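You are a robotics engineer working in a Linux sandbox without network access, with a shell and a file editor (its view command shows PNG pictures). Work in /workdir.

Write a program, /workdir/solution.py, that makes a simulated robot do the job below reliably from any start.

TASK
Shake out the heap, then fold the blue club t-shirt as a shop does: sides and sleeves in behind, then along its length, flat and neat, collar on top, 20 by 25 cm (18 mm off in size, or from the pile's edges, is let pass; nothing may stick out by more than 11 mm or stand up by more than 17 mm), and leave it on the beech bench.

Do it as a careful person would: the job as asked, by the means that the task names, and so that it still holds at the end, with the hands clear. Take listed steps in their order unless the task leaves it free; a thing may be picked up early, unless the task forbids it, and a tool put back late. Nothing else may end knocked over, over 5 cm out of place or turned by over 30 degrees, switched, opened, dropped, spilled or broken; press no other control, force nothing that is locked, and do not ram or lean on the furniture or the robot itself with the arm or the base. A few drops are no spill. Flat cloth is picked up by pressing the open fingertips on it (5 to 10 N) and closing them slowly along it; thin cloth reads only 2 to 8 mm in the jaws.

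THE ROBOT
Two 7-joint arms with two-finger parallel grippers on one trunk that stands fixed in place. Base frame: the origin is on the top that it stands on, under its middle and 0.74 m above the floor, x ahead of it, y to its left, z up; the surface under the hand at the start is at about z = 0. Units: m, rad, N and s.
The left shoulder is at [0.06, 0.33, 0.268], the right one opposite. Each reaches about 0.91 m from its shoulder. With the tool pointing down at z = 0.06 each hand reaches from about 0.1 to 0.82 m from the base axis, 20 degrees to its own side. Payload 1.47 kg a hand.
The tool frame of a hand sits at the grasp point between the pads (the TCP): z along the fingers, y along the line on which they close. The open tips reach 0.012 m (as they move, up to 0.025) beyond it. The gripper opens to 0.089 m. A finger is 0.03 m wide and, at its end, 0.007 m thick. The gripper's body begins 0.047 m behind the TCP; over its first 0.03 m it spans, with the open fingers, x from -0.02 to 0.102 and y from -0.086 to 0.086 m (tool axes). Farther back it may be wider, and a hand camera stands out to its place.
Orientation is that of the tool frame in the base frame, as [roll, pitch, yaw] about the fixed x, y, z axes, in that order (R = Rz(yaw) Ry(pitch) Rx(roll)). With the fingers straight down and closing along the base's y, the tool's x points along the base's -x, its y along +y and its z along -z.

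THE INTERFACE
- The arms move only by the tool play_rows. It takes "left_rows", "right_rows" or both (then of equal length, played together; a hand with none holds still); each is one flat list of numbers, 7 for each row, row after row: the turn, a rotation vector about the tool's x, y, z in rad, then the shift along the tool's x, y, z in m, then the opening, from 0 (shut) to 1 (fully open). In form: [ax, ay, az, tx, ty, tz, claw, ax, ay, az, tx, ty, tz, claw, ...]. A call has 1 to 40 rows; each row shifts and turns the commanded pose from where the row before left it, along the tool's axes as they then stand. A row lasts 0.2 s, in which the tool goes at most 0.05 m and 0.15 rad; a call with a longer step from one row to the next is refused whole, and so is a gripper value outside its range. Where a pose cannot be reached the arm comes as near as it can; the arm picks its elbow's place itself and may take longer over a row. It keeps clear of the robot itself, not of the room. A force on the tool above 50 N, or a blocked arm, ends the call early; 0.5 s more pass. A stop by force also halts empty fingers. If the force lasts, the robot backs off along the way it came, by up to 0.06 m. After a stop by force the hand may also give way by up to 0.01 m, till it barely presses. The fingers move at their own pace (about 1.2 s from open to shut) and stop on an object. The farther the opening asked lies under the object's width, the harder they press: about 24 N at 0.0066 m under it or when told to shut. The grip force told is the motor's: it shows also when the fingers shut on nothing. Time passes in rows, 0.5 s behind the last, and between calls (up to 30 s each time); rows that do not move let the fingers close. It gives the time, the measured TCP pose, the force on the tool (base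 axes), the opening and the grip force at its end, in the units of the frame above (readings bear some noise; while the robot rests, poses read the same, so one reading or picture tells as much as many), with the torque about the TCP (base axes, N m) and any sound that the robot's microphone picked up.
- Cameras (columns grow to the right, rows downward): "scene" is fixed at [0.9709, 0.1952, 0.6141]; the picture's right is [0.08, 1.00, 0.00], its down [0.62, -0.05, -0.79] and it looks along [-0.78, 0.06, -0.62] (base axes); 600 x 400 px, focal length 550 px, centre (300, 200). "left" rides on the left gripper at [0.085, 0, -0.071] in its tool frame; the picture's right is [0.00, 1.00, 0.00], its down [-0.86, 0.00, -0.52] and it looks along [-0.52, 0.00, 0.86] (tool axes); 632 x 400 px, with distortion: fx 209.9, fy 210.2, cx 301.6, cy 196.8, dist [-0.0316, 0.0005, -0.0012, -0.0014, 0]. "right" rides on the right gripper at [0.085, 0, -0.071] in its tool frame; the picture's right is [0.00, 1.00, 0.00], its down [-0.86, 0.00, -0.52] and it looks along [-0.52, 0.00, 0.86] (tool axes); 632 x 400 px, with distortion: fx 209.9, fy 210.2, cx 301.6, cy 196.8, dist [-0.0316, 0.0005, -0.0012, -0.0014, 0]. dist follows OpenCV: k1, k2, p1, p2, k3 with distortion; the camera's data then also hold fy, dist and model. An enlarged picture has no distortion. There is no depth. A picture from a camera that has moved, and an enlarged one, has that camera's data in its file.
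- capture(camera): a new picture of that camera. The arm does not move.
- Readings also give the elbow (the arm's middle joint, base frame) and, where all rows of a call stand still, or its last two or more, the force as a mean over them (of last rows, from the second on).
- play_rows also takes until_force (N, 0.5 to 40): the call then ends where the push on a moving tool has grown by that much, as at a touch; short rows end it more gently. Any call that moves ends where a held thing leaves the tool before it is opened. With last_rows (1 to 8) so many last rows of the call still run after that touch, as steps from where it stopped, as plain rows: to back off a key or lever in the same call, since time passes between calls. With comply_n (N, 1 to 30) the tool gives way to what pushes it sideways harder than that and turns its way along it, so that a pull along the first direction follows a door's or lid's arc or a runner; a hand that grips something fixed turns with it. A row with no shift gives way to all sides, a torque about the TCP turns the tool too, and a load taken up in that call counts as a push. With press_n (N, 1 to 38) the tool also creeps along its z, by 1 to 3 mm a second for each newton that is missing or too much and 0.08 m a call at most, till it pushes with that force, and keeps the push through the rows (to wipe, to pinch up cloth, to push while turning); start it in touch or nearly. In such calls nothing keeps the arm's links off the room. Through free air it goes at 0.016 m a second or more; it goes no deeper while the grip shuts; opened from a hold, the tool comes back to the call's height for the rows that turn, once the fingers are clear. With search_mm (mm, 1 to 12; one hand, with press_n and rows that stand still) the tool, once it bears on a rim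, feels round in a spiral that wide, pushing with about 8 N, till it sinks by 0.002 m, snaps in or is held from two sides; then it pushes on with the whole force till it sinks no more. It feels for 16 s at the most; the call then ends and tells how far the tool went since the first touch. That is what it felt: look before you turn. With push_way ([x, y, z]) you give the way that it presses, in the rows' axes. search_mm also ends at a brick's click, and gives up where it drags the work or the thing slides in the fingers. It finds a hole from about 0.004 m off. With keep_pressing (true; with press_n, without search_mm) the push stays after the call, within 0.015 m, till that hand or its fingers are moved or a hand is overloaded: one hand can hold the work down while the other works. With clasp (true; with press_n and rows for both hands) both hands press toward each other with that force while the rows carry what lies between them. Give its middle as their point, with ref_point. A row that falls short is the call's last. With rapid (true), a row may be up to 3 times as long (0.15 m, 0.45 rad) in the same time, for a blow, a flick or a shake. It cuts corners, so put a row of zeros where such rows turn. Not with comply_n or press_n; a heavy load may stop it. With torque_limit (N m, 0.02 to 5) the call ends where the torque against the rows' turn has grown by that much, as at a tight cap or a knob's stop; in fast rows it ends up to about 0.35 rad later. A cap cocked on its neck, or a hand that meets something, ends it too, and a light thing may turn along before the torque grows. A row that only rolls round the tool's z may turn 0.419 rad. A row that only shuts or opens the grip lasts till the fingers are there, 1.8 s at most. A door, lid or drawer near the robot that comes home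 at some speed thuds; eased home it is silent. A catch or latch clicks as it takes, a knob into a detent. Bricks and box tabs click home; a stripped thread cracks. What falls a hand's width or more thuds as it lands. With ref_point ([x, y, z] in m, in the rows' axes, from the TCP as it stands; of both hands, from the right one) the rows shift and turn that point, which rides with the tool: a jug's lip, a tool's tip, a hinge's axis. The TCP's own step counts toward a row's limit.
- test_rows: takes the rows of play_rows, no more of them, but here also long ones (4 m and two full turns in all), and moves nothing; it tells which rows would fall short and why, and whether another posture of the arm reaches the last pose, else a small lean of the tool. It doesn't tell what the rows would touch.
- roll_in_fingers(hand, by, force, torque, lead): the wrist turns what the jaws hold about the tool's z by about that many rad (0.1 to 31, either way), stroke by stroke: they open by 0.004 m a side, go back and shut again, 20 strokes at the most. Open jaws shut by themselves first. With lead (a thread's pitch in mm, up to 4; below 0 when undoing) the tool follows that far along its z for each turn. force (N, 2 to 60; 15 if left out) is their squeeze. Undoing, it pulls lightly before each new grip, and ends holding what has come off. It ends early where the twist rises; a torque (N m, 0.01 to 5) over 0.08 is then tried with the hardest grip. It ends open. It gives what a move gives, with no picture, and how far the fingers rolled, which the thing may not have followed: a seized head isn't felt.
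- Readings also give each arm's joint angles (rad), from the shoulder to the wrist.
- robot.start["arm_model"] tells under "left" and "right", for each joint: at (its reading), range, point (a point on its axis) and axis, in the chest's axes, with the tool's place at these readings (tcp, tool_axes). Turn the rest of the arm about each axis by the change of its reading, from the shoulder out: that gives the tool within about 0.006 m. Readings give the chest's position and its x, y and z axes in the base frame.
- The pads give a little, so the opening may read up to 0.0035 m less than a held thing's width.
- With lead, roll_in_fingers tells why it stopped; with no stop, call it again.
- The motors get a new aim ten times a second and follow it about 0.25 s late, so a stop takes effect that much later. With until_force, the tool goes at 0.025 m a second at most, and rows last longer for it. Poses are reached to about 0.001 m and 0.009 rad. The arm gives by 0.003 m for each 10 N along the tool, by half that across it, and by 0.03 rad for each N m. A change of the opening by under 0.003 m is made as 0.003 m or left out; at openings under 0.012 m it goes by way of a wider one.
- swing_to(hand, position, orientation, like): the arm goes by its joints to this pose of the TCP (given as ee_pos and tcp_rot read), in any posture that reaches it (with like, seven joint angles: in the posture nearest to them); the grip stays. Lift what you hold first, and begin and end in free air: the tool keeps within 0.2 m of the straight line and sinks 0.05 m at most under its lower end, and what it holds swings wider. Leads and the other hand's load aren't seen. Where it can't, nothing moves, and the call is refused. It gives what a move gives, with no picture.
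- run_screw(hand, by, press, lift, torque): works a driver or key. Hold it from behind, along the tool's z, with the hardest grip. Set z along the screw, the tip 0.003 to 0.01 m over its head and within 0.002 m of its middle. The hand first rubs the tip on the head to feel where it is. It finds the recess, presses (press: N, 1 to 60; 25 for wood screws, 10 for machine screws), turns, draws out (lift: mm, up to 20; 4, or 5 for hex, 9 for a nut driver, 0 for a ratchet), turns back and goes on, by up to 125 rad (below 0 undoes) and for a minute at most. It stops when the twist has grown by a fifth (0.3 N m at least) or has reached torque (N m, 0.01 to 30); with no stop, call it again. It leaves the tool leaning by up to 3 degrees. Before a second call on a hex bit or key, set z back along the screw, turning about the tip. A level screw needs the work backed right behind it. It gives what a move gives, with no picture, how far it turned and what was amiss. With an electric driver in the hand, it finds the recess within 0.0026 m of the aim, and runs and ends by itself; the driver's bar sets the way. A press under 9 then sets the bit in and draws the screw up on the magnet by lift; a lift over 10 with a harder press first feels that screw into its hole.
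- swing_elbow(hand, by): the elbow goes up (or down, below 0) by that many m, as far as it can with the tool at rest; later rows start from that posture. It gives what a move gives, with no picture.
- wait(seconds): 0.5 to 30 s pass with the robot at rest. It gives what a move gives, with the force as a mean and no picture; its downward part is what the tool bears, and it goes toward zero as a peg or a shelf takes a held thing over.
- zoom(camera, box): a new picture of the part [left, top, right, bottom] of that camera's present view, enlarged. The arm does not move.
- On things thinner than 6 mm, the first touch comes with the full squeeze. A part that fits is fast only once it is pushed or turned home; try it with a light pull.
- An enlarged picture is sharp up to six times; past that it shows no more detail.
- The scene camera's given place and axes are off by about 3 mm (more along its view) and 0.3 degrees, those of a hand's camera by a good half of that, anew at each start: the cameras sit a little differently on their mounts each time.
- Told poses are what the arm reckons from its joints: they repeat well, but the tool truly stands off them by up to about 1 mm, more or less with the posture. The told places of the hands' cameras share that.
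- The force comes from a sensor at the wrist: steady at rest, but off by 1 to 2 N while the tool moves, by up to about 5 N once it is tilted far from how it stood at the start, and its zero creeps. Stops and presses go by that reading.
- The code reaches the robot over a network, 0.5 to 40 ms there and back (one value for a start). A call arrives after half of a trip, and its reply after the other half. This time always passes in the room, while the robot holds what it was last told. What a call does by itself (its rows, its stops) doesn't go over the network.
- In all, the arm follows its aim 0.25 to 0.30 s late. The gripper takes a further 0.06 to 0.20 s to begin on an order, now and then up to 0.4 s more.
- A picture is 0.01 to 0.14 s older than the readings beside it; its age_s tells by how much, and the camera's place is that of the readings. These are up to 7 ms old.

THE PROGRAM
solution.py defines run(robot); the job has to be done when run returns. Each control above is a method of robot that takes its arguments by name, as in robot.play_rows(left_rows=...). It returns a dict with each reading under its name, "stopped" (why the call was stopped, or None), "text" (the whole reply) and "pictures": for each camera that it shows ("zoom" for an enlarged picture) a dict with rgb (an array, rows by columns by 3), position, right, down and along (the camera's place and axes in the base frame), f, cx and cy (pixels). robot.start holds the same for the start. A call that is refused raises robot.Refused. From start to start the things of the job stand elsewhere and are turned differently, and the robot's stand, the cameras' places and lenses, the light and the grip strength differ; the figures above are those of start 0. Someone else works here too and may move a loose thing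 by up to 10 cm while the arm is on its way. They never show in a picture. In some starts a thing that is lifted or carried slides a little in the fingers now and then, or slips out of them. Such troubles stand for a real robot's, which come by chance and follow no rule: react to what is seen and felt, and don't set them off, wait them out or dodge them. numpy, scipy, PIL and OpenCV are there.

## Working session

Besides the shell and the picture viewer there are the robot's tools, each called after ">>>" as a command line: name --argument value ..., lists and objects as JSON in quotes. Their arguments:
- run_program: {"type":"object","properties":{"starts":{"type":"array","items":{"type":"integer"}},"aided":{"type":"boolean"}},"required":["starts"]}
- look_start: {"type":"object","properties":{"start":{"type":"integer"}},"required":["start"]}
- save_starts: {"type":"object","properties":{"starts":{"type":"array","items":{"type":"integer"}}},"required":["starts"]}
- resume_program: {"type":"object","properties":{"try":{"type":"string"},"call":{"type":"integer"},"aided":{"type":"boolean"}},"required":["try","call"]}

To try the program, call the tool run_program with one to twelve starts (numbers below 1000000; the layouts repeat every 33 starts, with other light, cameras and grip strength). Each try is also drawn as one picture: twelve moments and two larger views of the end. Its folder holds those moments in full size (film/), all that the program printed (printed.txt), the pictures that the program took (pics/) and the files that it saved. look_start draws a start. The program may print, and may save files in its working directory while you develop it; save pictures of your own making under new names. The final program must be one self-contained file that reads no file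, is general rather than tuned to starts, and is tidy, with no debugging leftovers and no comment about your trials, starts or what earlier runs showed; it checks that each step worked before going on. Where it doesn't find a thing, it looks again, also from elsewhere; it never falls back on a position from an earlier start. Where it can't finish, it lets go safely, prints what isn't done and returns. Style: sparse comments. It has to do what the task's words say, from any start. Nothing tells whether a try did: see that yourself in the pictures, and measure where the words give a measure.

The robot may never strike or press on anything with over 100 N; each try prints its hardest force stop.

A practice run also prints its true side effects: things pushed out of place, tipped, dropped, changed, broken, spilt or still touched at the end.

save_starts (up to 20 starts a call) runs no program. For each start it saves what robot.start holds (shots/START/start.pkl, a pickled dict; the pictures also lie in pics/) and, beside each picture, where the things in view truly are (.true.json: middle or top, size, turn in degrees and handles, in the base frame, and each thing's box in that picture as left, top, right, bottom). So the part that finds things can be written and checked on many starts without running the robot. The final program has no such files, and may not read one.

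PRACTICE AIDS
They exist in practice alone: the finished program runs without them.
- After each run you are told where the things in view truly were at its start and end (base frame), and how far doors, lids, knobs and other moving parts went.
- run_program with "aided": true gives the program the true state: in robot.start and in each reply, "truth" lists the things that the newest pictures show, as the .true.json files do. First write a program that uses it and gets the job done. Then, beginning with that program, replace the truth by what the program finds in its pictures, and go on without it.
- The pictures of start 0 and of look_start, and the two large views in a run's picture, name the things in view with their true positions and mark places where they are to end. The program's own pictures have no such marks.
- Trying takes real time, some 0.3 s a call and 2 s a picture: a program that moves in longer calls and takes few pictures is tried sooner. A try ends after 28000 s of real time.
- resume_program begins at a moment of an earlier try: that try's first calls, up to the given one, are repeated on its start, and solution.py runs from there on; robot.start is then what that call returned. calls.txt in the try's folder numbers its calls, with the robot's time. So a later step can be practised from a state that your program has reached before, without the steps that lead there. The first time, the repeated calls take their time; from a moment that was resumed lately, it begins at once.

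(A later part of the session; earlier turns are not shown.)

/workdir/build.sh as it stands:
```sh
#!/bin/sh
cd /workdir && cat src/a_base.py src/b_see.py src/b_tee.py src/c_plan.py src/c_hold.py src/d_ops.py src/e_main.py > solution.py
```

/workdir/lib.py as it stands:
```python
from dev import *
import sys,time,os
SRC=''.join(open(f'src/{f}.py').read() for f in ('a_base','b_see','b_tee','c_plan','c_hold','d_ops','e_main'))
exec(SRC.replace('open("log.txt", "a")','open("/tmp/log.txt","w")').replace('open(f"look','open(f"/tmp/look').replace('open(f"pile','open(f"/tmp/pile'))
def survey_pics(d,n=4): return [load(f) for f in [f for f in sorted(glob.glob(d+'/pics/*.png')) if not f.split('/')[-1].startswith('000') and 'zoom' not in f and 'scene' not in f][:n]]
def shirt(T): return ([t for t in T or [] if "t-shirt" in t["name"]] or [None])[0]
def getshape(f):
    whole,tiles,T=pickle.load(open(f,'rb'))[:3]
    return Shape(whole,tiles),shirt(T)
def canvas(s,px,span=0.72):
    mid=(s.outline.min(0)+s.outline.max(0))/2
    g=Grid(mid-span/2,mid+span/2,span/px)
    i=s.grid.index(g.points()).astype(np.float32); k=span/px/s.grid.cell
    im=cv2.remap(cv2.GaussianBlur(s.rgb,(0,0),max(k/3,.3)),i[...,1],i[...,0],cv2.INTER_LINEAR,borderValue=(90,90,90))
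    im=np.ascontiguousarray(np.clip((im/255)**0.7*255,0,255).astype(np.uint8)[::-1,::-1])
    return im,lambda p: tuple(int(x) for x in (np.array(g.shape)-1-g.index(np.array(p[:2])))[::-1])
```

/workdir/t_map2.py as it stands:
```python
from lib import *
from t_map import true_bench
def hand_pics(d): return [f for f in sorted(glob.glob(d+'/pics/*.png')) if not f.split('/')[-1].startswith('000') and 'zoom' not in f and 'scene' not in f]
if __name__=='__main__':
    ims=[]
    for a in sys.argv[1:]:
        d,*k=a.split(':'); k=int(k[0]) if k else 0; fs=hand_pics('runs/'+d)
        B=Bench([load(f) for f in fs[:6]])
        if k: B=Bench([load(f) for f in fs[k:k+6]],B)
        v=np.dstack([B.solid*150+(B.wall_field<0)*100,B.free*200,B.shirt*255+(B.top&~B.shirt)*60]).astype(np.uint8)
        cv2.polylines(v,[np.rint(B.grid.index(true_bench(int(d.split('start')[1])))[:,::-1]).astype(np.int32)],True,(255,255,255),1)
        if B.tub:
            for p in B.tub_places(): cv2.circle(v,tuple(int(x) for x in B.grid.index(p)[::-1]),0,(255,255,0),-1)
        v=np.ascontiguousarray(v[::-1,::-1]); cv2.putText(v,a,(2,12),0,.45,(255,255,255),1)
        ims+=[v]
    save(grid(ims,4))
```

```bash
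cd /workdir && time python t_brk.py 024_start0:8 024_start9:8 024_start4 024_start7:8 024_start10:8 024_start19:8 2>&1 | cut -c1-260
```

```text
024_start0:8 ('left', 1) 0.255 {'reach': 0.0, 'room': 0.002, 'air': 0.1, 'p0': 0.0, 'p1': 0.0, 'p2': 0.0, 'p3': 0.0, 'p4': 0.032, 'second': [0.036, 0.0], 'half': [0.633, 0.402, 0.031]}
024_start0:8 ('left', -1) 0.151 {'reach': 0.006, 'room': 0.006, 'air': 0.04, 'p0': 0.0, 'p1': 0.0, 'p2': 0.0, 'p3': 0.003, 'p4': 0.007, 'second': [0.019, 0.0], 'half': [0.038, 0.081, 0.697]}
024_start0:8 ('right', -1) 0.06 {'reach': 0.0, 'room': 0.001, 'air': 0.0, 'p0': 0.0, 'p1': 0.0, 'p2': 0.0, 'p3': 0.0, 'p4': 0.0, 'second': [0.0, 0.0], 'half': [0.37, 0.079, 0.037]}
024_start0:8 ('right', 1) 0.069 {'reach': 0.0, 'room': 0.0, 'air': 0.0, 'p0': 0.0, 'p1': 0.0, 'p2': 0.0, 'p3': 0.004, 'p4': 0.004, 'second': [0.004, 0.0], 'half': [0.118, 0.057, 0.034]}
024_start9:8 ('left', 1) 0.626 {'reach': 0.03, 'room': 0.041, 'air': 0.0, 'p0': 0.0, 'p1': 0.0, 'p2': 0.0, 'p3': 0.033, 'p4': 0.112, 'second': [0.127, 0.004], 'half': [0.141, 0.224, 0.341]}
024_start9:8 ('left', -1) 0.749 {'reach': 0.024, 'room': 0.007, 'air': 0.056, 'p0': 0.0, 'p1': 0.125, 'p2': 0.112, 'p3': 0.003, 'p4': 0.004, 'second': [0.053, 0.002], 'half': [0.222, 0.806, 1.272]}
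024_start9:8 ('right', -1) 0.112 {'reach': 0.0, 'room': 0.0, 'air': 0.013, 'p0': 0.0, 'p1': 0.0, 'p2': 0.0, 'p3': 0.0, 'p4': 0.0, 'second': [0.024, 0.0], 'half': [0.256, 0.066, 0.038]}
024_start9:8 ('right', 1) 0.239 {'reach': 0.0, 'room': 0.0, 'air': 0.0, 'p0': 0.0, 'p1': 0.0, 'p2': 0.0, 'p3': 0.0, 'p4': 0.01, 'second': [0.0, 0.0], 'half': [1.169, 0.523, 0.149]}
024_start4 ('left', 1) 0.018 {'reach': 0.0, 'room': 0.001, 'air': 0.0, 'p0': 0.0, 'p1': 0.0, 'p2': 0.0, 'p3': 0.0, 'p4': 0.0, 'second': [0.0, 0.0], 'half': [0.011, 0.022, 0.923]}
024_start4 ('left', -1) 0.074 {'reach': 0.0, 'room': 0.0, 'air': 0.0, 'p0': 0.0, 'p1': 0.0, 'p2': 0.0, 'p3': 0.0, 'p4': 0.0, 'second': [0.0, 0.0], 'half': [0.198, 0.113, 0.047]}
024_start4 ('right', -1) 0.225 {'reach': 0.004, 'room': 0.0, 'air': 0.0, 'p0': 0.058, 'p1': 0.04, 'p2': 0.0, 'p3': 0.002, 'p4': 0.013, 'second': [0.004, 0.0], 'half': [0.062, 0.367, 1.07]}
024_start4 ('right', 1) 0.108 {'reach': 0.0, 'room': 0.001, 'air': 0.071, 'p0': 0.0, 'p1': 0.0, 'p2': 0.0, 'p3': 0.0, 'p4': 0.0, 'second': [0.0, 0.0], 'half': [0.018, 0.089, 1.659]}
024_start7:8 ('left', 1) 0.005 {'reach': 0.0, 'room': 0.0, 'air': 0.0, 'p0': 0.0, 'p1': 0.0, 'p2': 0.0, 'p3': 0.0, 'p4': 0.0, 'second': [0.0, 0.0], 'half': [0.003, 0.196, 2.181]}
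024_start7:8 ('left', -1) 0.048 {'reach': 0.0, 'room': 0.0, 'air': 0.0, 'p0': 0.0, 'p1': 0.0, 'p2': 0.0, 'p3': 0.0, 'p4': 0.0, 'second': [0.004, 0.0], 'half': [0.065, 0.027, 0.029]}
024_start7:8 ('right', -1) 0.042 {'reach': 0.0, 'room': 0.0, 'air': 0.0, 'p0': 0.0, 'p1': 0.0, 'p2': 0.0, 'p3': 0.0, 'p4': 0.0, 'second': [0.008, 0.0], 'half': [0.019, 0.027, 0.113]}
024_start7:8 ('right', 1) 0.055 {'reach': 0.0, 'room': 0.0, 'air': 0.005, 'p0': 0.0, 'p1': 0.0, 'p2': 0.0, 'p3': 0.002, 'p4': 0.0, 'second': [0.0, 0.0], 'half': [0.042, 0.031, 0.255]}
024_start10:8 ('left', 1) 0.353 {'reach': 0.0, 'room': 0.023, 'air': 0.0, 'p0': 0.0, 'p1': 0.0, 'p2': 0.0, 'p3': 0.0, 'p4': 0.004, 'second': [0.092, 0.0], 'half': [0.708, 0.213, 0.122]}
024_start10:8 ('left', -1) 0.207 {'reach': 0.01, 'room': 0.018, 'air': 0.02, 'p0': 0.009, 'p1': 0.0, 'p2': 0.0, 'p3': 0.0, 'p4': 0.02, 'second': [0.023, 0.0], 'half': [0.067, 0.061, 0.06]}
024_start10:8 ('right', -1) 0.327 {'reach': 0.011, 'room': 0.008, 'air': 0.021, 'p0': 0.003, 'p1': 0.0, 'p2': 0.0, 'p3': 0.004, 'p4': 0.005, 'second': [0.075, 0.0], 'half': [0.099, 0.446, 0.797]}
024_start10:8 ('right', 1) 0.498 {'reach': 0.0, 'room': 0.042, 'air': 0.0, 'p0': 0.0, 'p1': 0.0, 'p2': 0.0, 'p3': 0.032, 'p4': 0.012, 'second': [0.134, 0.012], 'half': [0.119, 0.378, 0.731]}
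024_start19:8 ('left', 1) 0.315 {'reach': 0.0, 'room': 0.015, 'air': 0.0, 'p0': 0.0, 'p1': 0.0, 'p2': 0.0, 'p3': 0.0, 'p4': 0.0, 'second': [0.06, 0.003], 'half': [1.136, 0.458, 0.134]}
024_start19:8 ('left', -1) 0.189 {'reach': 0.0, 'room': 0.013, 'air': 0.03, 'p0': 0.01, 'p1': 0.0, 'p2': 0.0, 'p3': 0.0, 'p4': 0.0, 'second': [0.027, 0.0], 'half': [0.144, 0.071, 0.061]}
024_start19:8 ('right', -1) 0.327 {'reach': 0.011, 'room': 0.008, 'air': 0.021, 'p0': 0.003, 'p1': 0.0, 'p2': 0.0, 'p3': 0.004, 'p4': 0.005, 'second': [0.075, 0.0], 'half': [0.099, 0.446, 0.797]}
024_start19:8 ('right', 1) 0.481 {'reach': 0.0, 'room': 0.032, 'air': 0.0, 'p0': 0.0, 'p1': 0.0, 'p2': 0.0, 'p3': 0.007, 'p4': 0.027, 'second': [0.112, 0.011], 'half': [0.142, 0.395, 0.751]}
real	1m45.213s
user	1m38.149s
sys	0m7.243s
```

View /workdir/pics/m.png

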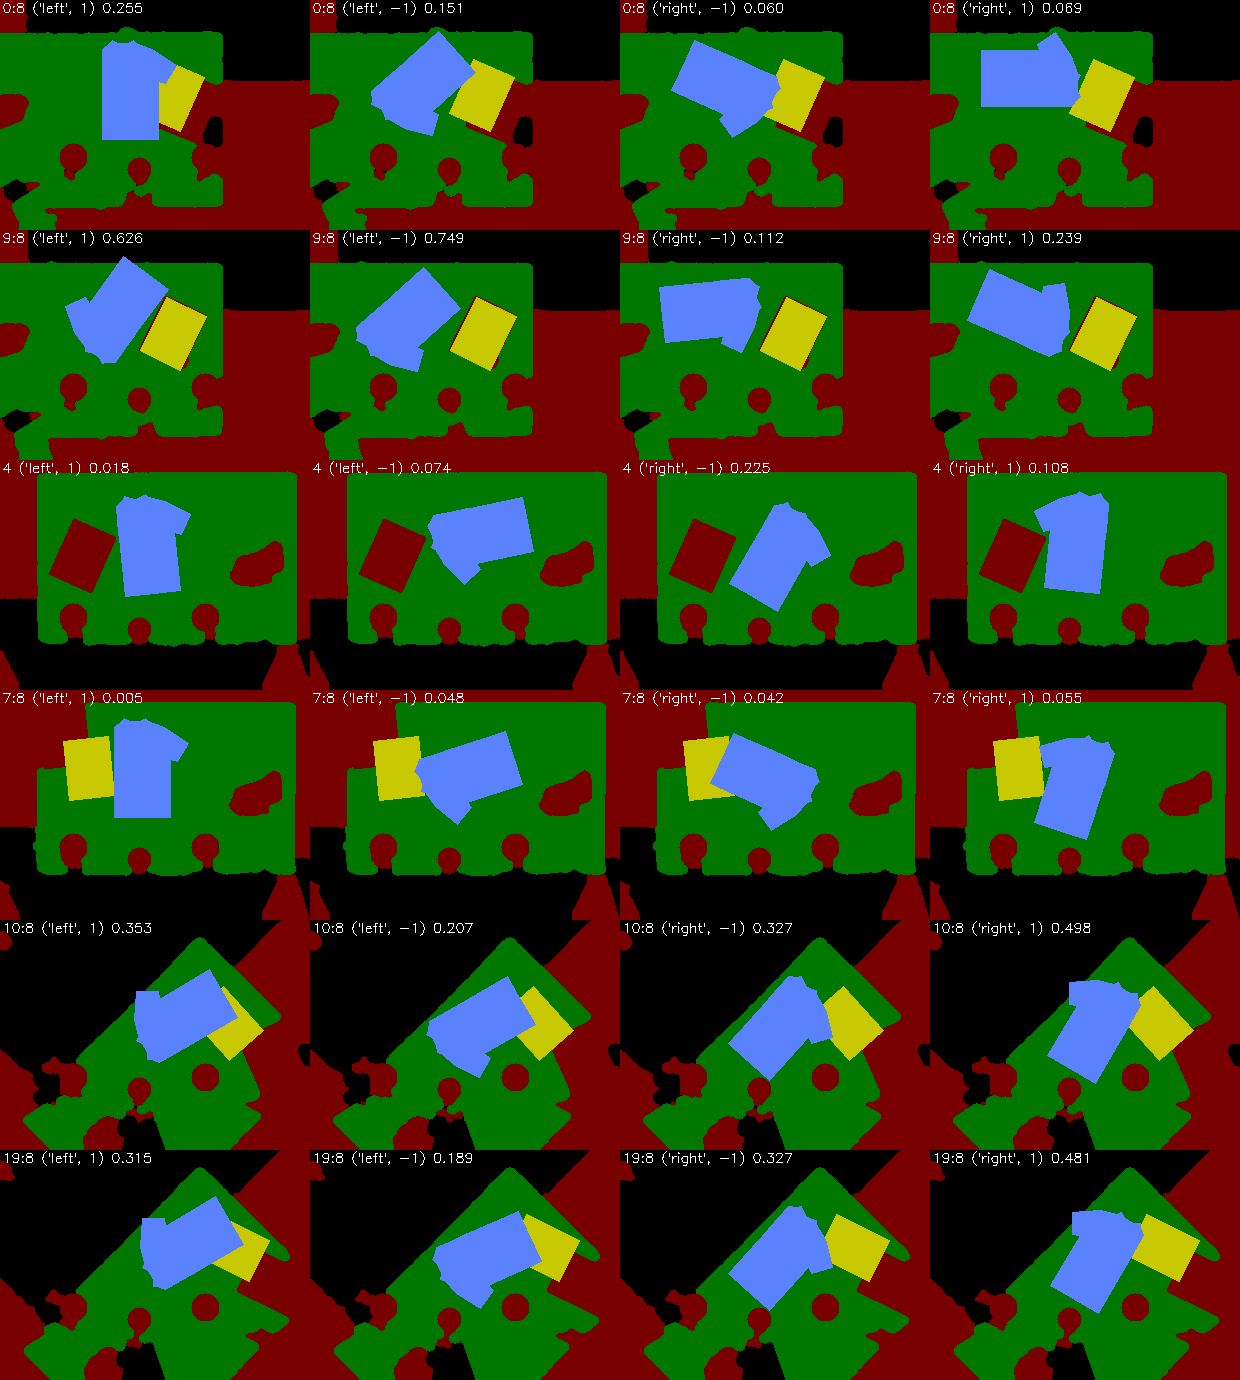

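```bash
cd /workdir && cp pics/m.png pics/sites.png; time python t_mock.py 25:8/1 21/1 2>&1 | tail -20; grep -n "TROUBLE\|Traceback" /tmp/log.txt | head
```

```text
014_start25:8 1 True ['cone', 'blind', 'side', 'first', 'second', 'half', 'pat'] 185 34
014_start21 1 True ['cone', 'blind', 'side', 'first', 'second', 'half', 'pat'] 183 37
real	1m11.085s
user	1m8.221s
sys	0m3.771s
```

```bash
cd /workdir && ./build.sh && mkdir -p old/src_026 && cp src/[a-e]_*.py old/src_026/ && python -m pyflakes solution.py 2>/dev/null | head; python -c "import ast;ast.parse(open('solution.py').read())"; df -h /workdir | tail -1; du -sh runs
```

```text
/dev/vda        252G  6.9G   75G   9% /
5.1G	runs
```

>>> run_program --starts '[66,75,78,87,67,70,73,77,68,69,76,85]' --aided true

```text
start 66: the program ran to its end; ended at 1008 s after 604 calls; force stops 0; side effects: none; picture: runs/026_start66/film.png
truly, at the start (base frame, m): beech bench top [0.248, 0.235, 0.0], turned -90.0 degrees; blue club t-shirt middle [0.516, 0.24, 0.032], its own corners (two of the hem, then the upper outer ends) [[0.579, 0.253, 0.002], [0.505, 0.238, 0.001], [0.408, 0.292, 0.001], [0.54, 0.32, 0.001]], the middle of its top edge [0.433, 0.324, 0.003], 18% lying open; shirt tub middle [0.375, -0.159, 0.043], turned -25.0 degrees; landing pad middle [0.293, 0.663, 0.024], its own corners [[0.284, 0.669, 0.001], [0.367, 0.575, 0.01], [0.304, 0.612, 0.09], [0.189, 0.777, 0.001]], 19% lying open
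truly, at the end (base frame, m): beech bench top [0.248, 0.235, 0.0], turned -90.0 degrees; blue club t-shirt middle [0.387, 0.157, 0.006], its own corners (two of the hem, then the upper outer ends) [[0.601, 0.322, 0.003], [0.442, 0.405, 0.008], [0.365, 0.037, 0.011], [0.532, -0.036, 0.011]], the middle of its top edge [0.252, -0.013, 0.002], 68% lying open; shirt tub middle [0.344, -0.213, 0.043], turned -26.0 degrees; landing pad middle [0.293, 0.663, 0.024], its own corners [[0.284, 0.669, 0.001], [0.367, 0.575, 0.01], [0.304, 0.612, 0.09], [0.189, 0.777, 0.001]], 19% lying open
Not done: the shirt is not folded neatly.
Not done: the tub is not back in its place.

start 75: the program ran to its end; ended at 1005 s after 619 calls; force stops 0; side effects: none; picture: runs/026_start75/film.png
truly, at the start (base frame, m): beech bench top [0.248, 0.235, 0.0], turned -90.0 degrees; blue club t-shirt middle [0.496, 0.238, 0.03], its own corners (two of the hem, then the upper outer ends) [[0.453, 0.171, 0.002], [0.52, 0.22, 0.005], [0.574, 0.201, 0.001], [0.395, 0.213, 0.001]], the middle of its top edge [0.549, 0.324, 0.009], 17% lying open; shirt tub middle [0.331, -0.162, 0.043], turned -26.0 degrees; landing pad middle [0.293, 0.663, 0.024], its own corners [[0.285, 0.669, 0.001], [0.367, 0.575, 0.01], [0.304, 0.612, 0.09], [0.189, 0.777, 0.001]], 19% lying open
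truly, at the end (base frame, m): beech bench top [0.248, 0.235, 0.0], turned -90.0 degrees; blue club t-shirt middle [0.365, 0.159, 0.007], its own corners (two of the hem, then the upper outer ends) [[0.638, 0.27, 0.002], [0.416, 0.418, 0.006], [0.284, 0.052, 0.007], [0.441, -0.062, 0.004]], the middle of its top edge [0.187, 0.062, 0.003], 69% lying open; shirt tub middle [0.328, -0.18, 0.043], turned -26.0 degrees; landing pad middle [0.293, 0.663, 0.024], its own corners [[0.285, 0.669, 0.001], [0.367, 0.575, 0.01], [0.304, 0.612, 0.09], [0.189, 0.777, 0.001]], 19% lying open
Not done: the shirt is not folded neatly.

start 78: the program ran to its end; ended at 1038 s after 663 calls; force stops 0; side effects: none; picture: runs/026_start78/film.png
truly, at the start (base frame, m): beech bench top [0.248, 0.235, 0.0], turned -90.0 degrees; blue club t-shirt middle [0.516, 0.251, 0.032], its own corners (two of the hem, then the upper outer ends) [[0.56, 0.298, 0.002], [0.508, 0.243, 0.001], [0.398, 0.232, 0.001], [0.489, 0.33, 0.001]], the middle of its top edge [0.399, 0.273, 0.003], 18% lying open; shirt tub middle [0.324, -0.165, 0.043], turned -1.0 degrees; landing pad middle [0.293, 0.663, 0.024], its own corners [[0.285, 0.669, 0.001], [0.367, 0.575, 0.01], [0.304, 0.612, 0.09], [0.189, 0.777, 0.001]], 19% lying open
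truly, at the end (base frame, m): beech bench top [0.248, 0.235, 0.0], turned -90.0 degrees; blue club t-shirt middle [0.462, 0.052, 0.017], its own corners (two of the hem, then the upper outer ends) [[0.453, 0.181, 0.011], [0.514, 0.174, 0.014], [0.511, 0.081, 0.009], [0.412, -0.005, 0.009]], the middle of its top edge [0.466, 0.169, 0.018], 26% lying open; shirt tub middle [0.328, -0.181, 0.043], turned 0.0 degrees; landing pad middle [0.293, 0.663, 0.024], its own corners [[0.285, 0.669, 0.001], [0.367, 0.575, 0.01], [0.304, 0.612, 0.09], [0.189, 0.777, 0.001]], 19% lying open
Not done: the shirt is not folded neatly.

start 87: the program ran to its end; ended at 934 s after 581 calls; force stops 0; side effects: none; picture: runs/026_start87/film.png
truly, at the start (base frame, m): beech bench top [0.248, 0.235, 0.0], turned -90.0 degrees; blue club t-shirt middle [0.491, 0.246, 0.03], its own corners (two of the hem, then the upper outer ends) [[0.421, 0.285, 0.002], [0.474, 0.221, 0.005], [0.459, 0.166, 0.001], [0.46, 0.346, 0.001]], the middle of its top edge [0.58, 0.199, 0.009], 18% lying open; shirt tub middle [0.383, -0.173, 0.043], turned 29.0 degrees; landing pad middle [0.293, 0.663, 0.024], its own corners [[0.285, 0.669, 0.001], [0.367, 0.575, 0.01], [0.304, 0.612, 0.09], [0.189, 0.777, 0.001]], 19% lying open
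truly, at the end (base frame, m): beech bench top [0.248, 0.235, 0.0], turned -90.0 degrees; blue club t-shirt middle [0.577, 0.197, 0.015], its own corners (two of the hem, then the upper outer ends) [[0.511, 0.308, 0.01], [0.6, 0.337, 0.008], [0.596, 0.207, 0.01], [0.484, 0.121, 0.017]], the middle of its top edge [0.545, 0.292, 0.015], 27% lying open; shirt tub middle [0.381, -0.17, 0.043], turned 28.0 degrees; landing pad middle [0.293, 0.663, 0.024], its own corners [[0.285, 0.669, 0.001], [0.367, 0.575, 0.01], [0.304, 0.612, 0.09], [0.189, 0.777, 0.001]], 19% lying open
Not done: the shirt is not folded neatly.

start 67: the program ran to its end; ended at 780 s after 493 calls; force stops 0; side effects: none; picture: runs/026_start67/film.png
truly, at the start (base frame, m): beech bench top [0.352, -0.135, 0.0], turned 90.0 degrees; blue club t-shirt middle [0.108, -0.142, 0.03], its own corners (two of the hem, then the upper outer ends) [[0.186, -0.125, 0.002], [0.105, -0.111, 0.005], [0.08, -0.06, 0.001], [0.197, -0.197, 0.001]], the middle of its top edge [0.009, -0.164, 0.009], 17% lying open; landing pad middle [0.308, -0.563, 0.024], its own corners [[0.316, -0.569, 0.001], [0.233, -0.475, 0.01], [0.296, -0.512, 0.09], [0.411, -0.677, 0.001]], 19% lying open; shirt tub middle [0.368, 0.315, 0.043], turned -163.0 degrees
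truly, at the end (base frame, m): beech bench top [0.352, -0.135, 0.0], turned 90.0 degrees; blue club t-shirt middle [0.476, -0.014, 0.013], its own corners (two of the hem, then the upper outer ends) [[0.545, -0.122, 0.007], [0.484, -0.144, 0.016], [0.435, 0.024, 0.008], [0.51, -0.031, 0.005]], the middle of its top edge [0.504, -0.119, 0.009], 27% lying open; shirt tub middle [0.368, 0.315, 0.043], turned -163.0 degrees; landing pad middle [0.308, -0.563, 0.024], its own corners [[0.316, -0.569, 0.001], [0.233, -0.475, 0.01], [0.296, -0.512, 0.09], [0.411, -0.677, 0.001]], 19% lying open
Not done: the shirt is not folded neatly.

start 70: the program ran to its end; ended at 905 s after 513 calls; force stops 0; side effects: none; picture: runs/026_start70/film.png
truly, at the start (base frame, m): beech bench top [0.352, -0.135, 0.0], turned 90.0 degrees; blue club t-shirt middle [0.109, -0.144, 0.03], its own corners (two of the hem, then the upper outer ends) [[0.188, -0.154, 0.002], [0.115, -0.114, 0.005], [0.109, -0.058, 0.001], [0.175, -0.225, 0.001]], the middle of its top edge [0.008, -0.132, 0.009], 17% lying open; landing pad middle [0.307, -0.563, 0.024], its own corners [[0.316, -0.569, 0.001], [0.233, -0.475, 0.01], [0.296, -0.512, 0.09], [0.411, -0.677, 0.001]], 19% lying open; shirt tub middle [0.369, 0.284, 0.043], turned 155.0 degrees
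truly, at the end (base frame, m): beech bench top [0.352, -0.135, 0.0], turned 90.0 degrees; blue club t-shirt middle [0.446, -0.083, 0.005], its own corners (two of the hem, then the upper outer ends) [[0.248, 0.151, 0.011], [0.202, -0.155, 0.002], [0.519, -0.353, 0.007], [0.528, -0.013, 0.001]], the middle of its top edge [0.646, -0.098, 0.002], 82% lying open; shirt tub middle [0.369, 0.284, 0.043], turned 155.0 degrees; landing pad middle [0.307, -0.563, 0.024], its own corners [[0.316, -0.569, 0.001], [0.233, -0.475, 0.01], [0.296, -0.512, 0.09], [0.411, -0.677, 0.001]], 19% lying open
Not done: the shirt is not folded neatly.

start 73: the program ran to its end; ended at 1063 s after 679 calls; force stops 0; side effects: none; picture: runs/026_start73/film.png
truly, at the start (base frame, m): beech bench top [0.352, -0.135, 0.0], turned 90.0 degrees; blue club t-shirt middle [0.098, -0.151, 0.03], its own corners (two of the hem, then the upper outer ends) [[0.035, -0.199, 0.002], [0.114, -0.176, 0.005], [0.159, -0.212, 0.001], [-0.006, -0.14, 0.001]], the middle of its top edge [0.177, -0.088, 0.009], 18% lying open; landing pad middle [0.308, -0.563, 0.024], its own corners [[0.316, -0.569, 0.001], [0.233, -0.475, 0.01], [0.296, -0.512, 0.09], [0.411, -0.677, 0.001]], 19% lying open; shirt tub middle [0.454, 0.258, 0.043], turned -174.0 degrees
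truly, at the end (base frame, m): beech bench top [0.352, -0.135, 0.0], turned 90.0 degrees; blue club t-shirt middle [0.407, -0.092, 0.005], its own corners (two of the hem, then the upper outer ends) [[0.656, -0.216, 0.002], [0.669, 0.01, 0.002], [0.308, 0.147, 0.005], [0.298, -0.056, 0.002]], the middle of its top edge [0.184, -0.109, 0.002], 73% lying open; shirt tub middle [0.46, 0.282, 0.043], turned -174.0 degrees; landing pad middle [0.308, -0.563, 0.024], its own corners [[0.316, -0.569, 0.001], [0.233, -0.475, 0.01], [0.296, -0.512, 0.09], [0.411, -0.677, 0.001]], 19% lying open
Not done: the shirt is not folded neatly.

start 77: the program ran to its end; ended at 849 s after 498 calls; force stops 0; side effects: none; picture: runs/026_start77/film.png
truly, at the start (base frame, m): beech bench top [0.352, -0.135, 0.0], turned 90.0 degrees; blue club t-shirt middle [0.096, -0.142, 0.03], its own corners (two of the hem, then the upper outer ends) [[0.042, -0.083, 0.002], [0.072, -0.16, 0.005], [0.04, -0.207, 0.001], [0.098, -0.037, 0.001]], the middle of its top edge [0.165, -0.215, 0.009], 17% lying open; landing pad middle [0.307, -0.563, 0.024], its own corners [[0.316, -0.569, 0.001], [0.233, -0.475, 0.01], [0.296, -0.512, 0.09], [0.411, -0.677, 0.001]], 19% lying open; shirt tub middle [0.459, 0.196, 0.043], turned -175.0 degrees
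truly, at the end (base frame, m): beech bench top [0.352, -0.135, 0.0], turned 90.0 degrees; blue club t-shirt middle [0.434, -0.07, 0.014], its own corners (two of the hem, then the upper outer ends) [[0.299, -0.083, 0.009], [0.312, -0.014, 0.02], [0.46, -0.087, 0.005], [0.456, -0.058, 0.022]], the middle of its top edge [0.332, -0.059, 0.01], 26% lying open; landing pad middle [0.307, -0.563, 0.024], its own corners [[0.316, -0.569, 0.001], [0.233, -0.475, 0.01], [0.296, -0.512, 0.09], [0.411, -0.677, 0.001]], 19% lying open; shirt tub middle [0.463, 0.201, 0.043], turned -174.0 degrees

start 68: the program ran to its end; ended at 968 s after 612 calls; force stops 0; side effects: none; picture: runs/026_start68/film.png
truly, at the start (base frame, m): beech bench top [0.009, -0.153, 0.0], turned -45.0 degrees; blue club t-shirt middle [0.197, 0.035, 0.032], its own corners (two of the hem, then the upper outer ends) [[0.245, 0.079, 0.002], [0.189, 0.028, 0.001], [0.078, 0.024, 0.001], [0.176, 0.116, 0.001]], the middle of its top edge [0.082, 0.065, 0.003], 18% lying open
truly, at the end (base frame, m): beech bench top [0.009, -0.153, 0.0], turned -45.0 degrees; blue club t-shirt middle [0.303, -0.224, 0.008], its own corners (two of the hem, then the upper outer ends) [[0.434, -0.509, 0.013], [0.526, -0.227, 0.002], [0.247, -0.145, 0.001], [0.446, -0.135, 0.006]], the middle of its top edge [0.174, -0.08, 0.002], 52% lying open; shirt tub middle [0.181, -0.525, 0.043], turned 64.0 degrees
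Not done: the shirt is not folded neatly.

start 69: the program ran to its end; ended at 1077 s after 698 calls; force stops 0; side effects: none; picture: runs/026_start69/film.png
truly, at the start (base frame, m): beech bench top [0.009, -0.153, 0.0], turned -45.0 degrees; blue club t-shirt middle [0.18, 0.05, 0.032], its own corners (two of the hem, then the upper outer ends) [[0.153, 0.108, 0.002], [0.184, 0.039, 0.001], [0.153, -0.068, 0.001], [0.096, 0.054, 0.001]], the middle of its top edge [0.116, -0.051, 0.003], 18% lying open
truly, at the end (base frame, m): beech bench top [0.009, -0.153, 0.0], turned -45.0 degrees; blue club t-shirt middle [0.355, -0.079, 0.016], its own corners (two of the hem, then the upper outer ends) [[0.469, -0.175, 0.008], [0.383, -0.213, 0.012], [0.32, -0.026, 0.014], [0.36, -0.042, 0.029]], the middle of its top edge [0.405, -0.181, 0.012], 28% lying open; shirt tub middle [0.322, -0.492, 0.043], turned 40.0 degrees
Not done: the shirt is not folded neatly.

start 76: the program ran to its end; ended at 997 s after 623 calls; force stops 0; side effects: none; picture: runs/026_start76/film.png
truly, at the start (base frame, m): beech bench top [0.009, -0.153, 0.0], turned -45.0 degrees; blue club t-shirt middle [0.172, 0.031, 0.03], its own corners (two of the hem, then the upper outer ends) [[0.097, 0.058, 0.002], [0.159, 0.003, 0.005], [0.153, -0.053, 0.001], [0.125, 0.124, 0.001]], the middle of its top edge [0.268, -0.002, 0.009], 18% lying open; shirt tub middle [0.326, -0.433, 0.043], turned 42.0 degrees
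truly, at the end (base frame, m): beech bench top [0.009, -0.153, 0.0], turned -45.0 degrees; blue club t-shirt middle [0.32, -0.066, 0.016], its own corners (two of the hem, then the upper outer ends) [[0.405, -0.173, 0.008], [0.345, -0.197, 0.017], [0.217, -0.019, 0.032], [0.363, -0.07, 0.012]], the middle of its top edge [0.347, -0.174, 0.014], 27% lying open; shirt tub middle [0.327, -0.427, 0.043], turned 42.0 degrees

start 85: the program ran to its end; ended at 983 s after 599 calls; force stops 1, the hardest at 50 N; side effects: none; picture: runs/026_start85/film.png
truly, at the start (base frame, m): beech bench top [0.009, -0.153, 0.0], turned -45.0 degrees; blue club t-shirt middle [0.184, 0.035, 0.03], its own corners (two of the hem, then the upper outer ends) [[0.257, 0.068, 0.002], [0.174, 0.064, 0.005], [0.139, 0.109, 0.001], [0.283, 0.0, 0.001]], the middle of its top edge [0.092, -0.008, 0.009], 18% lying open; shirt tub middle [0.357, -0.465, 0.043], turned 63.0 degrees
truly, at the end (base frame, m): beech bench top [0.009, -0.153, 0.0], turned -45.0 degrees; blue club t-shirt middle [0.323, -0.072, 0.015], its own corners (two of the hem, then the upper outer ends) [[0.404, -0.173, 0.007], [0.336, -0.198, 0.018], [0.289, -0.034, 0.015], [0.348, -0.081, 0.006]], the middle of its top edge [0.366, -0.18, 0.007], 27% lying open; shirt tub middle [0.357, -0.459, 0.043], turned 64.0 degrees
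Not done: the shirt is not folded neatly.
```

```bash
cd /workdir; for s in 66 75 78 87 67 70 73 77 68 69 76 85; do echo "== $s"; grep -E "DID|TROUBLE|GOOD|BAD|STUCK|PILE|FIRST|STRIP|SITES|slide " runs/026_start$s/log.txt | awk '{ if ($2=="DID") printf "%s ", $3; else if ($2=="TROUBLE") printf "<%s %s %s %s> ", $3,$4,$5,$6; else if ($2=="GOOD"||$2=="BAD") printf "[%s %s] ", $2,$3; else if ($2=="slide") printf "(slide) "; }'; echo; done
```

```text
== 66
(slide) cone blind <stopped in row 7> blind side first second half [BAD 0.966] cone cone blind side side side first first first side side first side (slide) 
== 75
(slide) cone cone blind side side first side first second half [BAD 1.228] cone blind <stopped in row 10> blind side first second <the fingers are empty> <the fingers are empty> blind <stopped in row 7> blind side (slide) 
== 78
(slide) cone cone blind side first second half [BAD 1.103] cone blind side first second half [BAD 2.059] cone blind side side first second half [BAD 2.765] (slide) 
== 87
(slide) cone cone blind side side first second <the fingers are empty> half [BAD 1.647] cone cone blind side first side first second <stopped in row 3> <the fingers are empty> half [BAD 1.353] (slide) 
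== 67
cone blind side side first second half [BAD 1.471] cone cone cone blind side blind side side first second half [BAD 1.176] 
== 70
cone blind blind side side first second <the fingers are empty> blind blind side side side first side first side side side side side blind 
== 73
(slide) cone cone blind blind blind side side first second <the fingers are empty> <the fingers are empty> side side first second <the fingers are empty> blind blind side side first second <the fingers are empty> <the fingers are empty> <the fingers are empty> <the fingers are empty> side (slide) 
== 77
(slide) cone cone cone cone blind blind cone blind blind cone blind blind cone blind side side first second half [GOOD 0.824] (slide) 
== 68
(slide) cone cone cone blind cone blind side side first second <stopped in row 3> half [BAD 1.0] cone cone blind side side side side first second <the fingers are empty> blind (slide) 
== 69
(slide) cone cone cone cone cone blind side first second <the fingers are empty> <the fingers are empty> <the fingers are empty> side side first side first second half [BAD 2.176] cone blind side first second half [BAD 1.235] (slide) 
== 76
(slide) cone blind cone cone blind blind side side first second <the fingers are empty> blind side cone blind side side first <the fingers are empty> side first second half [BAD 0.941] (slide) 
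== 85
(slide) cone cone blind <stopped in row 5> blind side cone blind side side first second half [BAD 1.216] cone cone blind blind side first second half [BAD 1.176] (slide) 
```

```bash
cd /workdir && for s in 66 75 78 87 67 70 73 77 68 69 76 85; do echo "== $s"; grep -E "GOOD|BAD|PILE|INSPECT|STRIP|DID half|  hem|try half" runs/026_start$s/log.txt | awk '{ if ($2=="INSPECT") print $1,$2,$3,$6,$7,$8,$9; else if ($2=="try") print $1,$2,$3,$4,$5; else if ($2=="STRIP") print $1,$2,$3,$4,$5,$6,$7,$8,$9; else print }' | cut -c1-170; done
```

```text
== 66
[2637] STRIP [0.269, 0.469] [0.087, 0.005, 0.02, 0.02] 1.065
[2911] STRIP [0.193, 0.474] [0.001, 0.008, 0.011, 0.014] 0.999
[2911] try half 0.059 0.1
[3049]   hem 0.002 [-0.097, 0.1]
[3051]   hem -0.002 [-0.099, 0.094]
[3172] DID half 373.5
[3207] INSPECT 1 [(0.041, [0.225, 0.191], [[0.508,
[3208] PILE size [0.197, 0.236] proud [0.003, 0.003, 0.002, 0.004] filled 0.993 collar [-0.008, -0.006] height 0.031 0.011
[3284] BAD 0.966
[5753] STRIP [0.268, 0.468] [0.019, 0.005, 0.048, 0.019] 1.004
[6057] STRIP [0.268, 0.471] [0.011, 0.006, 0.091, 0.017] 1.059
[6321] STRIP [0.276, 0.472] [0.008, 0.001, 0.04, 0.019] 0.997
[7054] STRIP [0.264, 0.473] [0.085, 0.004, 0.02, 0.013] 1.047
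== 75
[2008] STRIP [0.272, 0.47] [0.009, 0.004, 0.09, 0.014] 1.056
[2673] STRIP [0.28, 0.477] [0.004, 0.001, 0.085, 0.015] 1.046
[2851] STRIP [0.198, 0.48] [0.004, 0.004, 0.004, 0.013] 1.002
[2851] try half 0.139 0.1
[3015]   hem -0.009 [-0.118, 0.088]
[3018]   hem -0.017 [-0.107, 0.094]
[3150] DID half 414.5
[3187] INSPECT 1 [(0.048, [0.201, 0.227], [[0.581,
[3188] PILE size [0.203, 0.231] proud [0.001, 0.001, 0.002, 0.002] filled 0.986 collar [0.012, -0.001] height 0.029 0.017
[3256] BAD 1.228
[5277] STRIP [0.288, 0.47] [0.008, 0.007, 0.081, 0.016] 1.044
[5476] STRIP [0.199, 0.478] [0.006, 0.005, 0.002, 0.012] 0.991
[5476] try half 0.039 0.1
[5600] STRIP [0.2, 0.474] [0.007, 0.005, 0.002, 0.013] 0.991
[5600] try half 0.04 0.1
== 78
[1743] STRIP [0.277, 0.469] [0.011, 0.004, 0.081, 0.017] 1.049
[1938] STRIP [0.196, 0.478] [0.01, 0.003, 0.001, 0.013] 1.002
[1938] try half 0.055 0.1
[2080]   hem -0.011 [-0.103, 0.101]
[2082]   hem -0.011 [-0.098, 0.102]
[2187] DID half 309.1
[2218] INSPECT 1 [(0.046, [0.204, 0.221], [[0.575,
[2219] PILE size [0.2, 0.233] proud [0.001, 0.001, 0.003, 0.002] filled 0.998 collar [0.006, -0.006] height 0.026 0.018
[2311] BAD 1.103
[3774] STRIP [0.285, 0.47] [0.007, 0.004, 0.081, 0.015] 1.046
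[3972] STRIP [0.199, 0.477] [0.005, 0.007, 0.004, 0.011] 0.997
[3972] try half 0.063 0.1
[4115]   hem -0.011 [-0.126, 0.086]
[4117]   hem -0.011 [-0.117, 0.091]
[4269] DID half 577.3
[4302] INSPECT 2 [(0.064, [0.209, 0.239], [[0.593,
[4304] PILE size [0.204, 0.24] proud [0.001, 0.002, 0.003, 0.003] filled 0.986 collar [0.008, -0.023] height 0.026 0.035
[4379] BAD 2.059
[6067] STRIP [0.282, 0.469] [0.008, 0.003, 0.089, 0.018] 1.054
[6242] STRIP [0.192, 0.477] [0.005, 0.004, 0.004, 0.01] 0.994
[6242] try half 0.072 0.1
[6357]   hem -0.011 [-0.111, 0.085]
[6359]   hem -0.011 [-0.108, 0.092]
[6467] DID half 924.4
[6502] INSPECT 3 [(0.08, [0.195, 0.227], [[0.587,
[6503] PILE size [0.196, 0.233] proud [0.006, 0.003, 0.002, 0.001] filled 0.994 collar [0.011, -0.011] height 0.029 0.047
[6601] BAD 2.765
== 87
[2197] STRIP [0.282, 0.469] [0.004, 0.001, 0.081, 0.018] 1.043
[2487] STRIP [0.193, 0.473] [0.002, 0.004, 0.007, 0.01] 0.997
[2487] try half 0.078 0.1
[2604] STRIP [0.195, 0.466] [0.005, 0.004, 0.006, 0.011] 0.999
[2604] try half 0.066 0.05
[2763]   hem 0.003 [-0.103, 0.091]
[2765]   hem 0.005 [-0.114, 0.093]
[2883] DID half 384.8
[2915] INSPECT 1 [(0.057, [0.221, 0.199], [[0.683,
[2916] PILE size [0.209, 0.236] proud [0.009, 0.002, 0.003, 0.004] filled 0.984 collar [0.02, -0.001] height 0.025 0.028
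[3000] BAD 1.647
[4687] STRIP [0.257, 0.464] [0.013, 0.02, 0.047, 0.016] 1.03
[5340] STRIP [0.289, 0.473] [0.002, 0.002, 0.06, 0.015] 1.018
[5614] STRIP [0.198, 0.476] [0.002, 0.004, 0.003, 0.012] 0.995
[5614] try half 0.077 0.1
[5779] STRIP [0.2, 0.475] [0.003, 0.005, 0.001, 0.012] 0.993
[5779] try half 0.092 0.05
[5895] STRIP [0.201, 0.468] [0.004, 0.004, 0.001, 0.012] 0.991
[5895] try half 0.096 0.05
[6025]   hem 0.0 [-0.108, 0.093]
[6027]   hem 0.001 [-0.118, 0.089]
[6122] DID half 818.5
[6159] INSPECT 2 [(0.053, [0.221, 0.201], [[0.701,
[6161] PILE size [0.202, 0.238] proud [0.014, 0.005, 0.001, 0.003] filled 1.002 collar [0.018, -0.011] height 0.029 0.023
[6231] BAD 1.353
== 67
[1678] STRIP [0.277, 0.473] [0.008, 0.002, 0.082, 0.015] 1.054
[1886] STRIP [0.194, 0.478] [0.007, 0.002, 0.002, 0.01] 0.995
[1886] try half 0.009 0
[2025]   hem -0.004 [-0.102, 0.096]
[2026]   hem -0.005 [-0.113, 0.089]
[2139] DID half 275.9
[2174] INSPECT 1 [(0.054, [0.191, 0.227], [[0.293,
[2175] PILE size [0.228, 0.234] proud [0.01, 0.002, 0.002, 0.001] filled 0.952 collar [0.022, 0.003] height 0.022 0.025
[2257] BAD 1.471
[5060] STRIP [0.283, 0.473] [0.096, 0.004, 0.005, 0.017] 1.065
[5287] STRIP [0.198, 0.481] [0.001, 0.008, 0.003, 0.01] 0.994
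[5287] try half 0.053 0.1
[5428]   hem -0.011 [-0.096, 0.106]
[5430]   hem -0.009 [-0.091, 0.111]
[5550] DID half 713.5
[5583] INSPECT 2 [(0.047, [0.231, 0.201], [[0.35,
[5584] PILE size [0.204, 0.239] proud [0.003, 0.001, 0.004, 0.002] filled 0.988 collar [0.004, -0.003] height 0.025 0.02
[5658] BAD 1.176
== 70
[1937] STRIP [0.282, 0.47] [0.006, 0.003, 0.085, 0.015] 1.054
[2182] STRIP [0.196, 0.476] [0.007, 0.003, 0.001, 0.011] 0.993
[2182] try half 0.015 0
[2595] STRIP [0.134, 0.396] [0.034, 0.133, 0.01, 0.007] 1.161
[4684] STRIP [0.264, 0.459] [0.003, 0.012, 0.064, 0.018] 1.027
[5525] STRIP [0.274, 0.463] [0.008, 0.002, 0.048, 0.016] 1.006
== 73
[3062] STRIP [0.288, 0.473] [0.012, 0.002, 0.092, 0.016] 1.059
[3215] STRIP [0.197, 0.477] [0.008, 0.005, 0.002, 0.01] 0.996
[3215] try half 0.016 0
[3314] STRIP [0.198, 0.472] [0.011, 0.005, 0.002, 0.012] 0.999
[3314] try half 0.029 0
[3412] STRIP [0.198, 0.472] [0.012, 0.004, 0.002, 0.014] 0.998
[4472] STRIP [0.284, 0.472] [0.011, 0.002, 0.089, 0.018] 1.066
[4674] STRIP [0.197, 0.474] [0.002, 0.004, 0.002, 0.013] 0.99
[4674] try half 0.013 0
[5068] STRIP [0.148, 0.441] [0.004, 0.063, 0.02, 0.012] 0.937
[6672] STRIP [0.286, 0.477] [0.012, 0.005, 0.09, 0.017] 1.061
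[6810] STRIP [0.194, 0.479] [0.009, 0.008, 0.004, 0.011] 1.004
[6810] try half 0.013 0
[6881] STRIP [0.196, 0.476] [0.009, 0.008, 0.004, 0.011] 1.003
[6881] try half 0.009 0
[6952] STRIP [0.196, 0.474] [0.009, 0.008, 0.004, 0.011] 1.003
[6952] try half 0.009 0
== 77
[5629] STRIP [0.272, 0.474] [0.091, 0.012, 0.006, 0.018] 1.069
[5871] STRIP [0.195, 0.484] [0.003, 0.006, 0.004, 0.012] 0.992
[5871] try half 0.03 0
[5999]   hem -0.008 [-0.104, 0.095]
[6000]   hem -0.007 [-0.106, 0.093]
[6090] DID half 736.2
[6118] INSPECT 1 [(0.044, [0.229, 0.195], [[0.297,
[6120] PILE size [0.197, 0.238] proud [0.005, 0.001, 0.003, 0.005] filled 0.991 collar [-0.001, -0.004] height 0.03 0.014
[6191] GOOD 0.824
== 68
[3242] STRIP [0.279, 0.475] [0.087, 0.006, 0.009, 0.017] 1.057
[3420] STRIP [0.193, 0.48] [0.003, 0.007, 0.01, 0.012] 0.996
[3420] try half 0.08 0.1
[3542] STRIP [0.196, 0.482] [0.002, 0.006, 0.008, 0.011] 0.998
[3543] try half 0.074 0.1
[3699]   hem -0.005 [-0.101, 0.095]
[3700]   hem -0.008 [-0.102, 0.098]
[3825] DID half 472.2
[3857] INSPECT 1 [(0.041, [0.192, 0.241], [[0.355,
[3858] PILE size [0.204, 0.24] proud [0.003, 0.004, 0.001, 0.004] filled 0.99 collar [0.006, -0.015] height 0.025 0.017
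[3930] BAD 1.0
[6424] STRIP [0.288, 0.474] [0.09, 0.005, 0.009, 0.02] 1.062
[6618] STRIP [0.191, 0.477] [0.001, 0.003, 0.004, 0.014] 0.996
[6618] try half 0.063 0.1
[6862] STRIP [0.122, 0.538] [0.018, 0.005, 0.029, 0.001] 0.82
== 69
[2568] STRIP [0.289, 0.467] [0.087, 0.012, 0.009, 0.02] 1.049
[2777] STRIP [0.196, 0.474] [0.004, 0.005, 0.005, 0.013] 0.99
[2777] try half 0.07 0.1
[2888] STRIP [0.196, 0.47] [0.005, 0.005, 0.006, 0.012] 0.992
[2888] try half 0.061 0.1
[2983] STRIP [0.197, 0.47] [0.004, 0.005, 0.005, 0.011] 0.987
[2983] try half 0.061 0.1
[4168] STRIP [0.29, 0.475] [0.093, 0.01, 0.011, 0.018] 1.066
[4843] STRIP [0.291, 0.474] [0.09, 0.007, 0.007, 0.019] 1.06
[5068] STRIP [0.196, 0.479] [0.004, 0.004, 0.004, 0.013] 1.0
[5068] try half 0.083 0.05
[5213]   hem 0.007 [-0.087, 0.112]
[5215]   hem 0.002 [-0.086, 0.113]
[5300] DID half 731.5
[5331] INSPECT 1 [(0.066, [0.195, 0.234], [[0.413,
[5332] PILE size [0.203, 0.239] proud [0.003, 0.003, 0.007, 0.005] filled 1.002 collar [0.003, -0.018] height 0.029 0.037
[5394] BAD 2.176
[6567] STRIP [0.283, 0.468] [0.085, 0.01, 0.011, 0.019] 1.06
[6672] STRIP [0.201, 0.474] [0.002, 0.005, 0.005, 0.013] 0.979
[6672] try half 0.078 0.05
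[6749]   hem 0.008 [-0.094, 0.108]
[6751]   hem 0.004 [-0.09, 0.116]
[6809] DID half 981.5
[6834] INSPECT 2 [(0.054, [0.2, 0.236], [[0.402,
[6835] PILE size [0.209, 0.239] proud [0.001, 0.003, 0.004, 0.003] filled 0.993 collar [-0.004, -0.021] height 0.032 0.021
[6882] BAD 1.235
== 76
[3015] STRIP [0.286, 0.478] [0.092, 0.001, 0.009, 0.018] 1.064
[3197] STRIP [0.189, 0.481] [0.002, 0.006, 0.004, 0.011] 1.001
[3197] try half 0.073 0.1
[3560] STRIP [0.154, 0.498] [0.008, 0.033, 0.028, 0.001] 0.746
[5734] STRIP [0.274, 0.475] [0.093, 0.009, 0.01, 0.019] 1.072
[5820] STRIP [0.273, 0.475] [0.083, 0.009, 0.011, 0.019] 1.057
[6403] STRIP [0.28, 0.475] [0.088, 0.004, 0.006, 0.017] 1.059
[6578] STRIP [0.187, 0.479] [0.001, 0.004, 0.007, 0.011] 0.995
[6578] try half 0.085 0.1
[6661]   hem -0.013 [-0.104, 0.098]
[6662]   hem -0.013 [-0.097, 0.095]
[6729] DID half 899.4
[6760] INSPECT 1 [(0.054, [0.189, 0.231], [[0.373,
[6761] PILE size [0.197, 0.239] proud [0.004, 0.003, 0.005, 0.001] filled 0.989 collar [0.006, -0.014] height 0.03 0.016
[6816] BAD 0.941
== 85
[3373] STRIP [0.285, 0.47] [0.08, 0.007, 0.012, 0.021] 1.048
[3582] STRIP [0.197, 0.475] [0.004, 0.006, 0.011, 0.015] 0.999
[3582] try half 0.066 0.1
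[3736]   hem -0.001 [-0.096, 0.11]
[3739]   hem -0.005 [-0.089, 0.114]
[3869] DID half 551.2
[3900] INSPECT 1 [(0.046, [0.199, 0.23], [[0.385,
[3902] PILE size [0.204, 0.231] proud [0.002, 0.001, 0.002, 0.007] filled 1.001 collar [-0.003, -0.005] height 0.025 0.02
[3956] BAD 1.216
[5846] STRIP [0.275, 0.472] [0.09, 0.005, 0.006, 0.016] 1.061
[6007] STRIP [0.192, 0.476] [0.003, 0.004, 0.008, 0.012] 1.005
[6007] try half 0.067 0.1
[6141]   hem -0.004 [-0.103, 0.1]
[6143]   hem -0.007 [-0.097, 0.101]
[6225] DID half 881.4
[6249] INSPECT 2 [(0.048, [0.202, 0.223], [[0.38,
[6251] PILE size [0.207, 0.234] proud [0.003, 0.003, 0.001, 0.003] filled 0.989 collar [-0.009, -0.01] height 0.024 0.02
[6317] BAD 1.176
```

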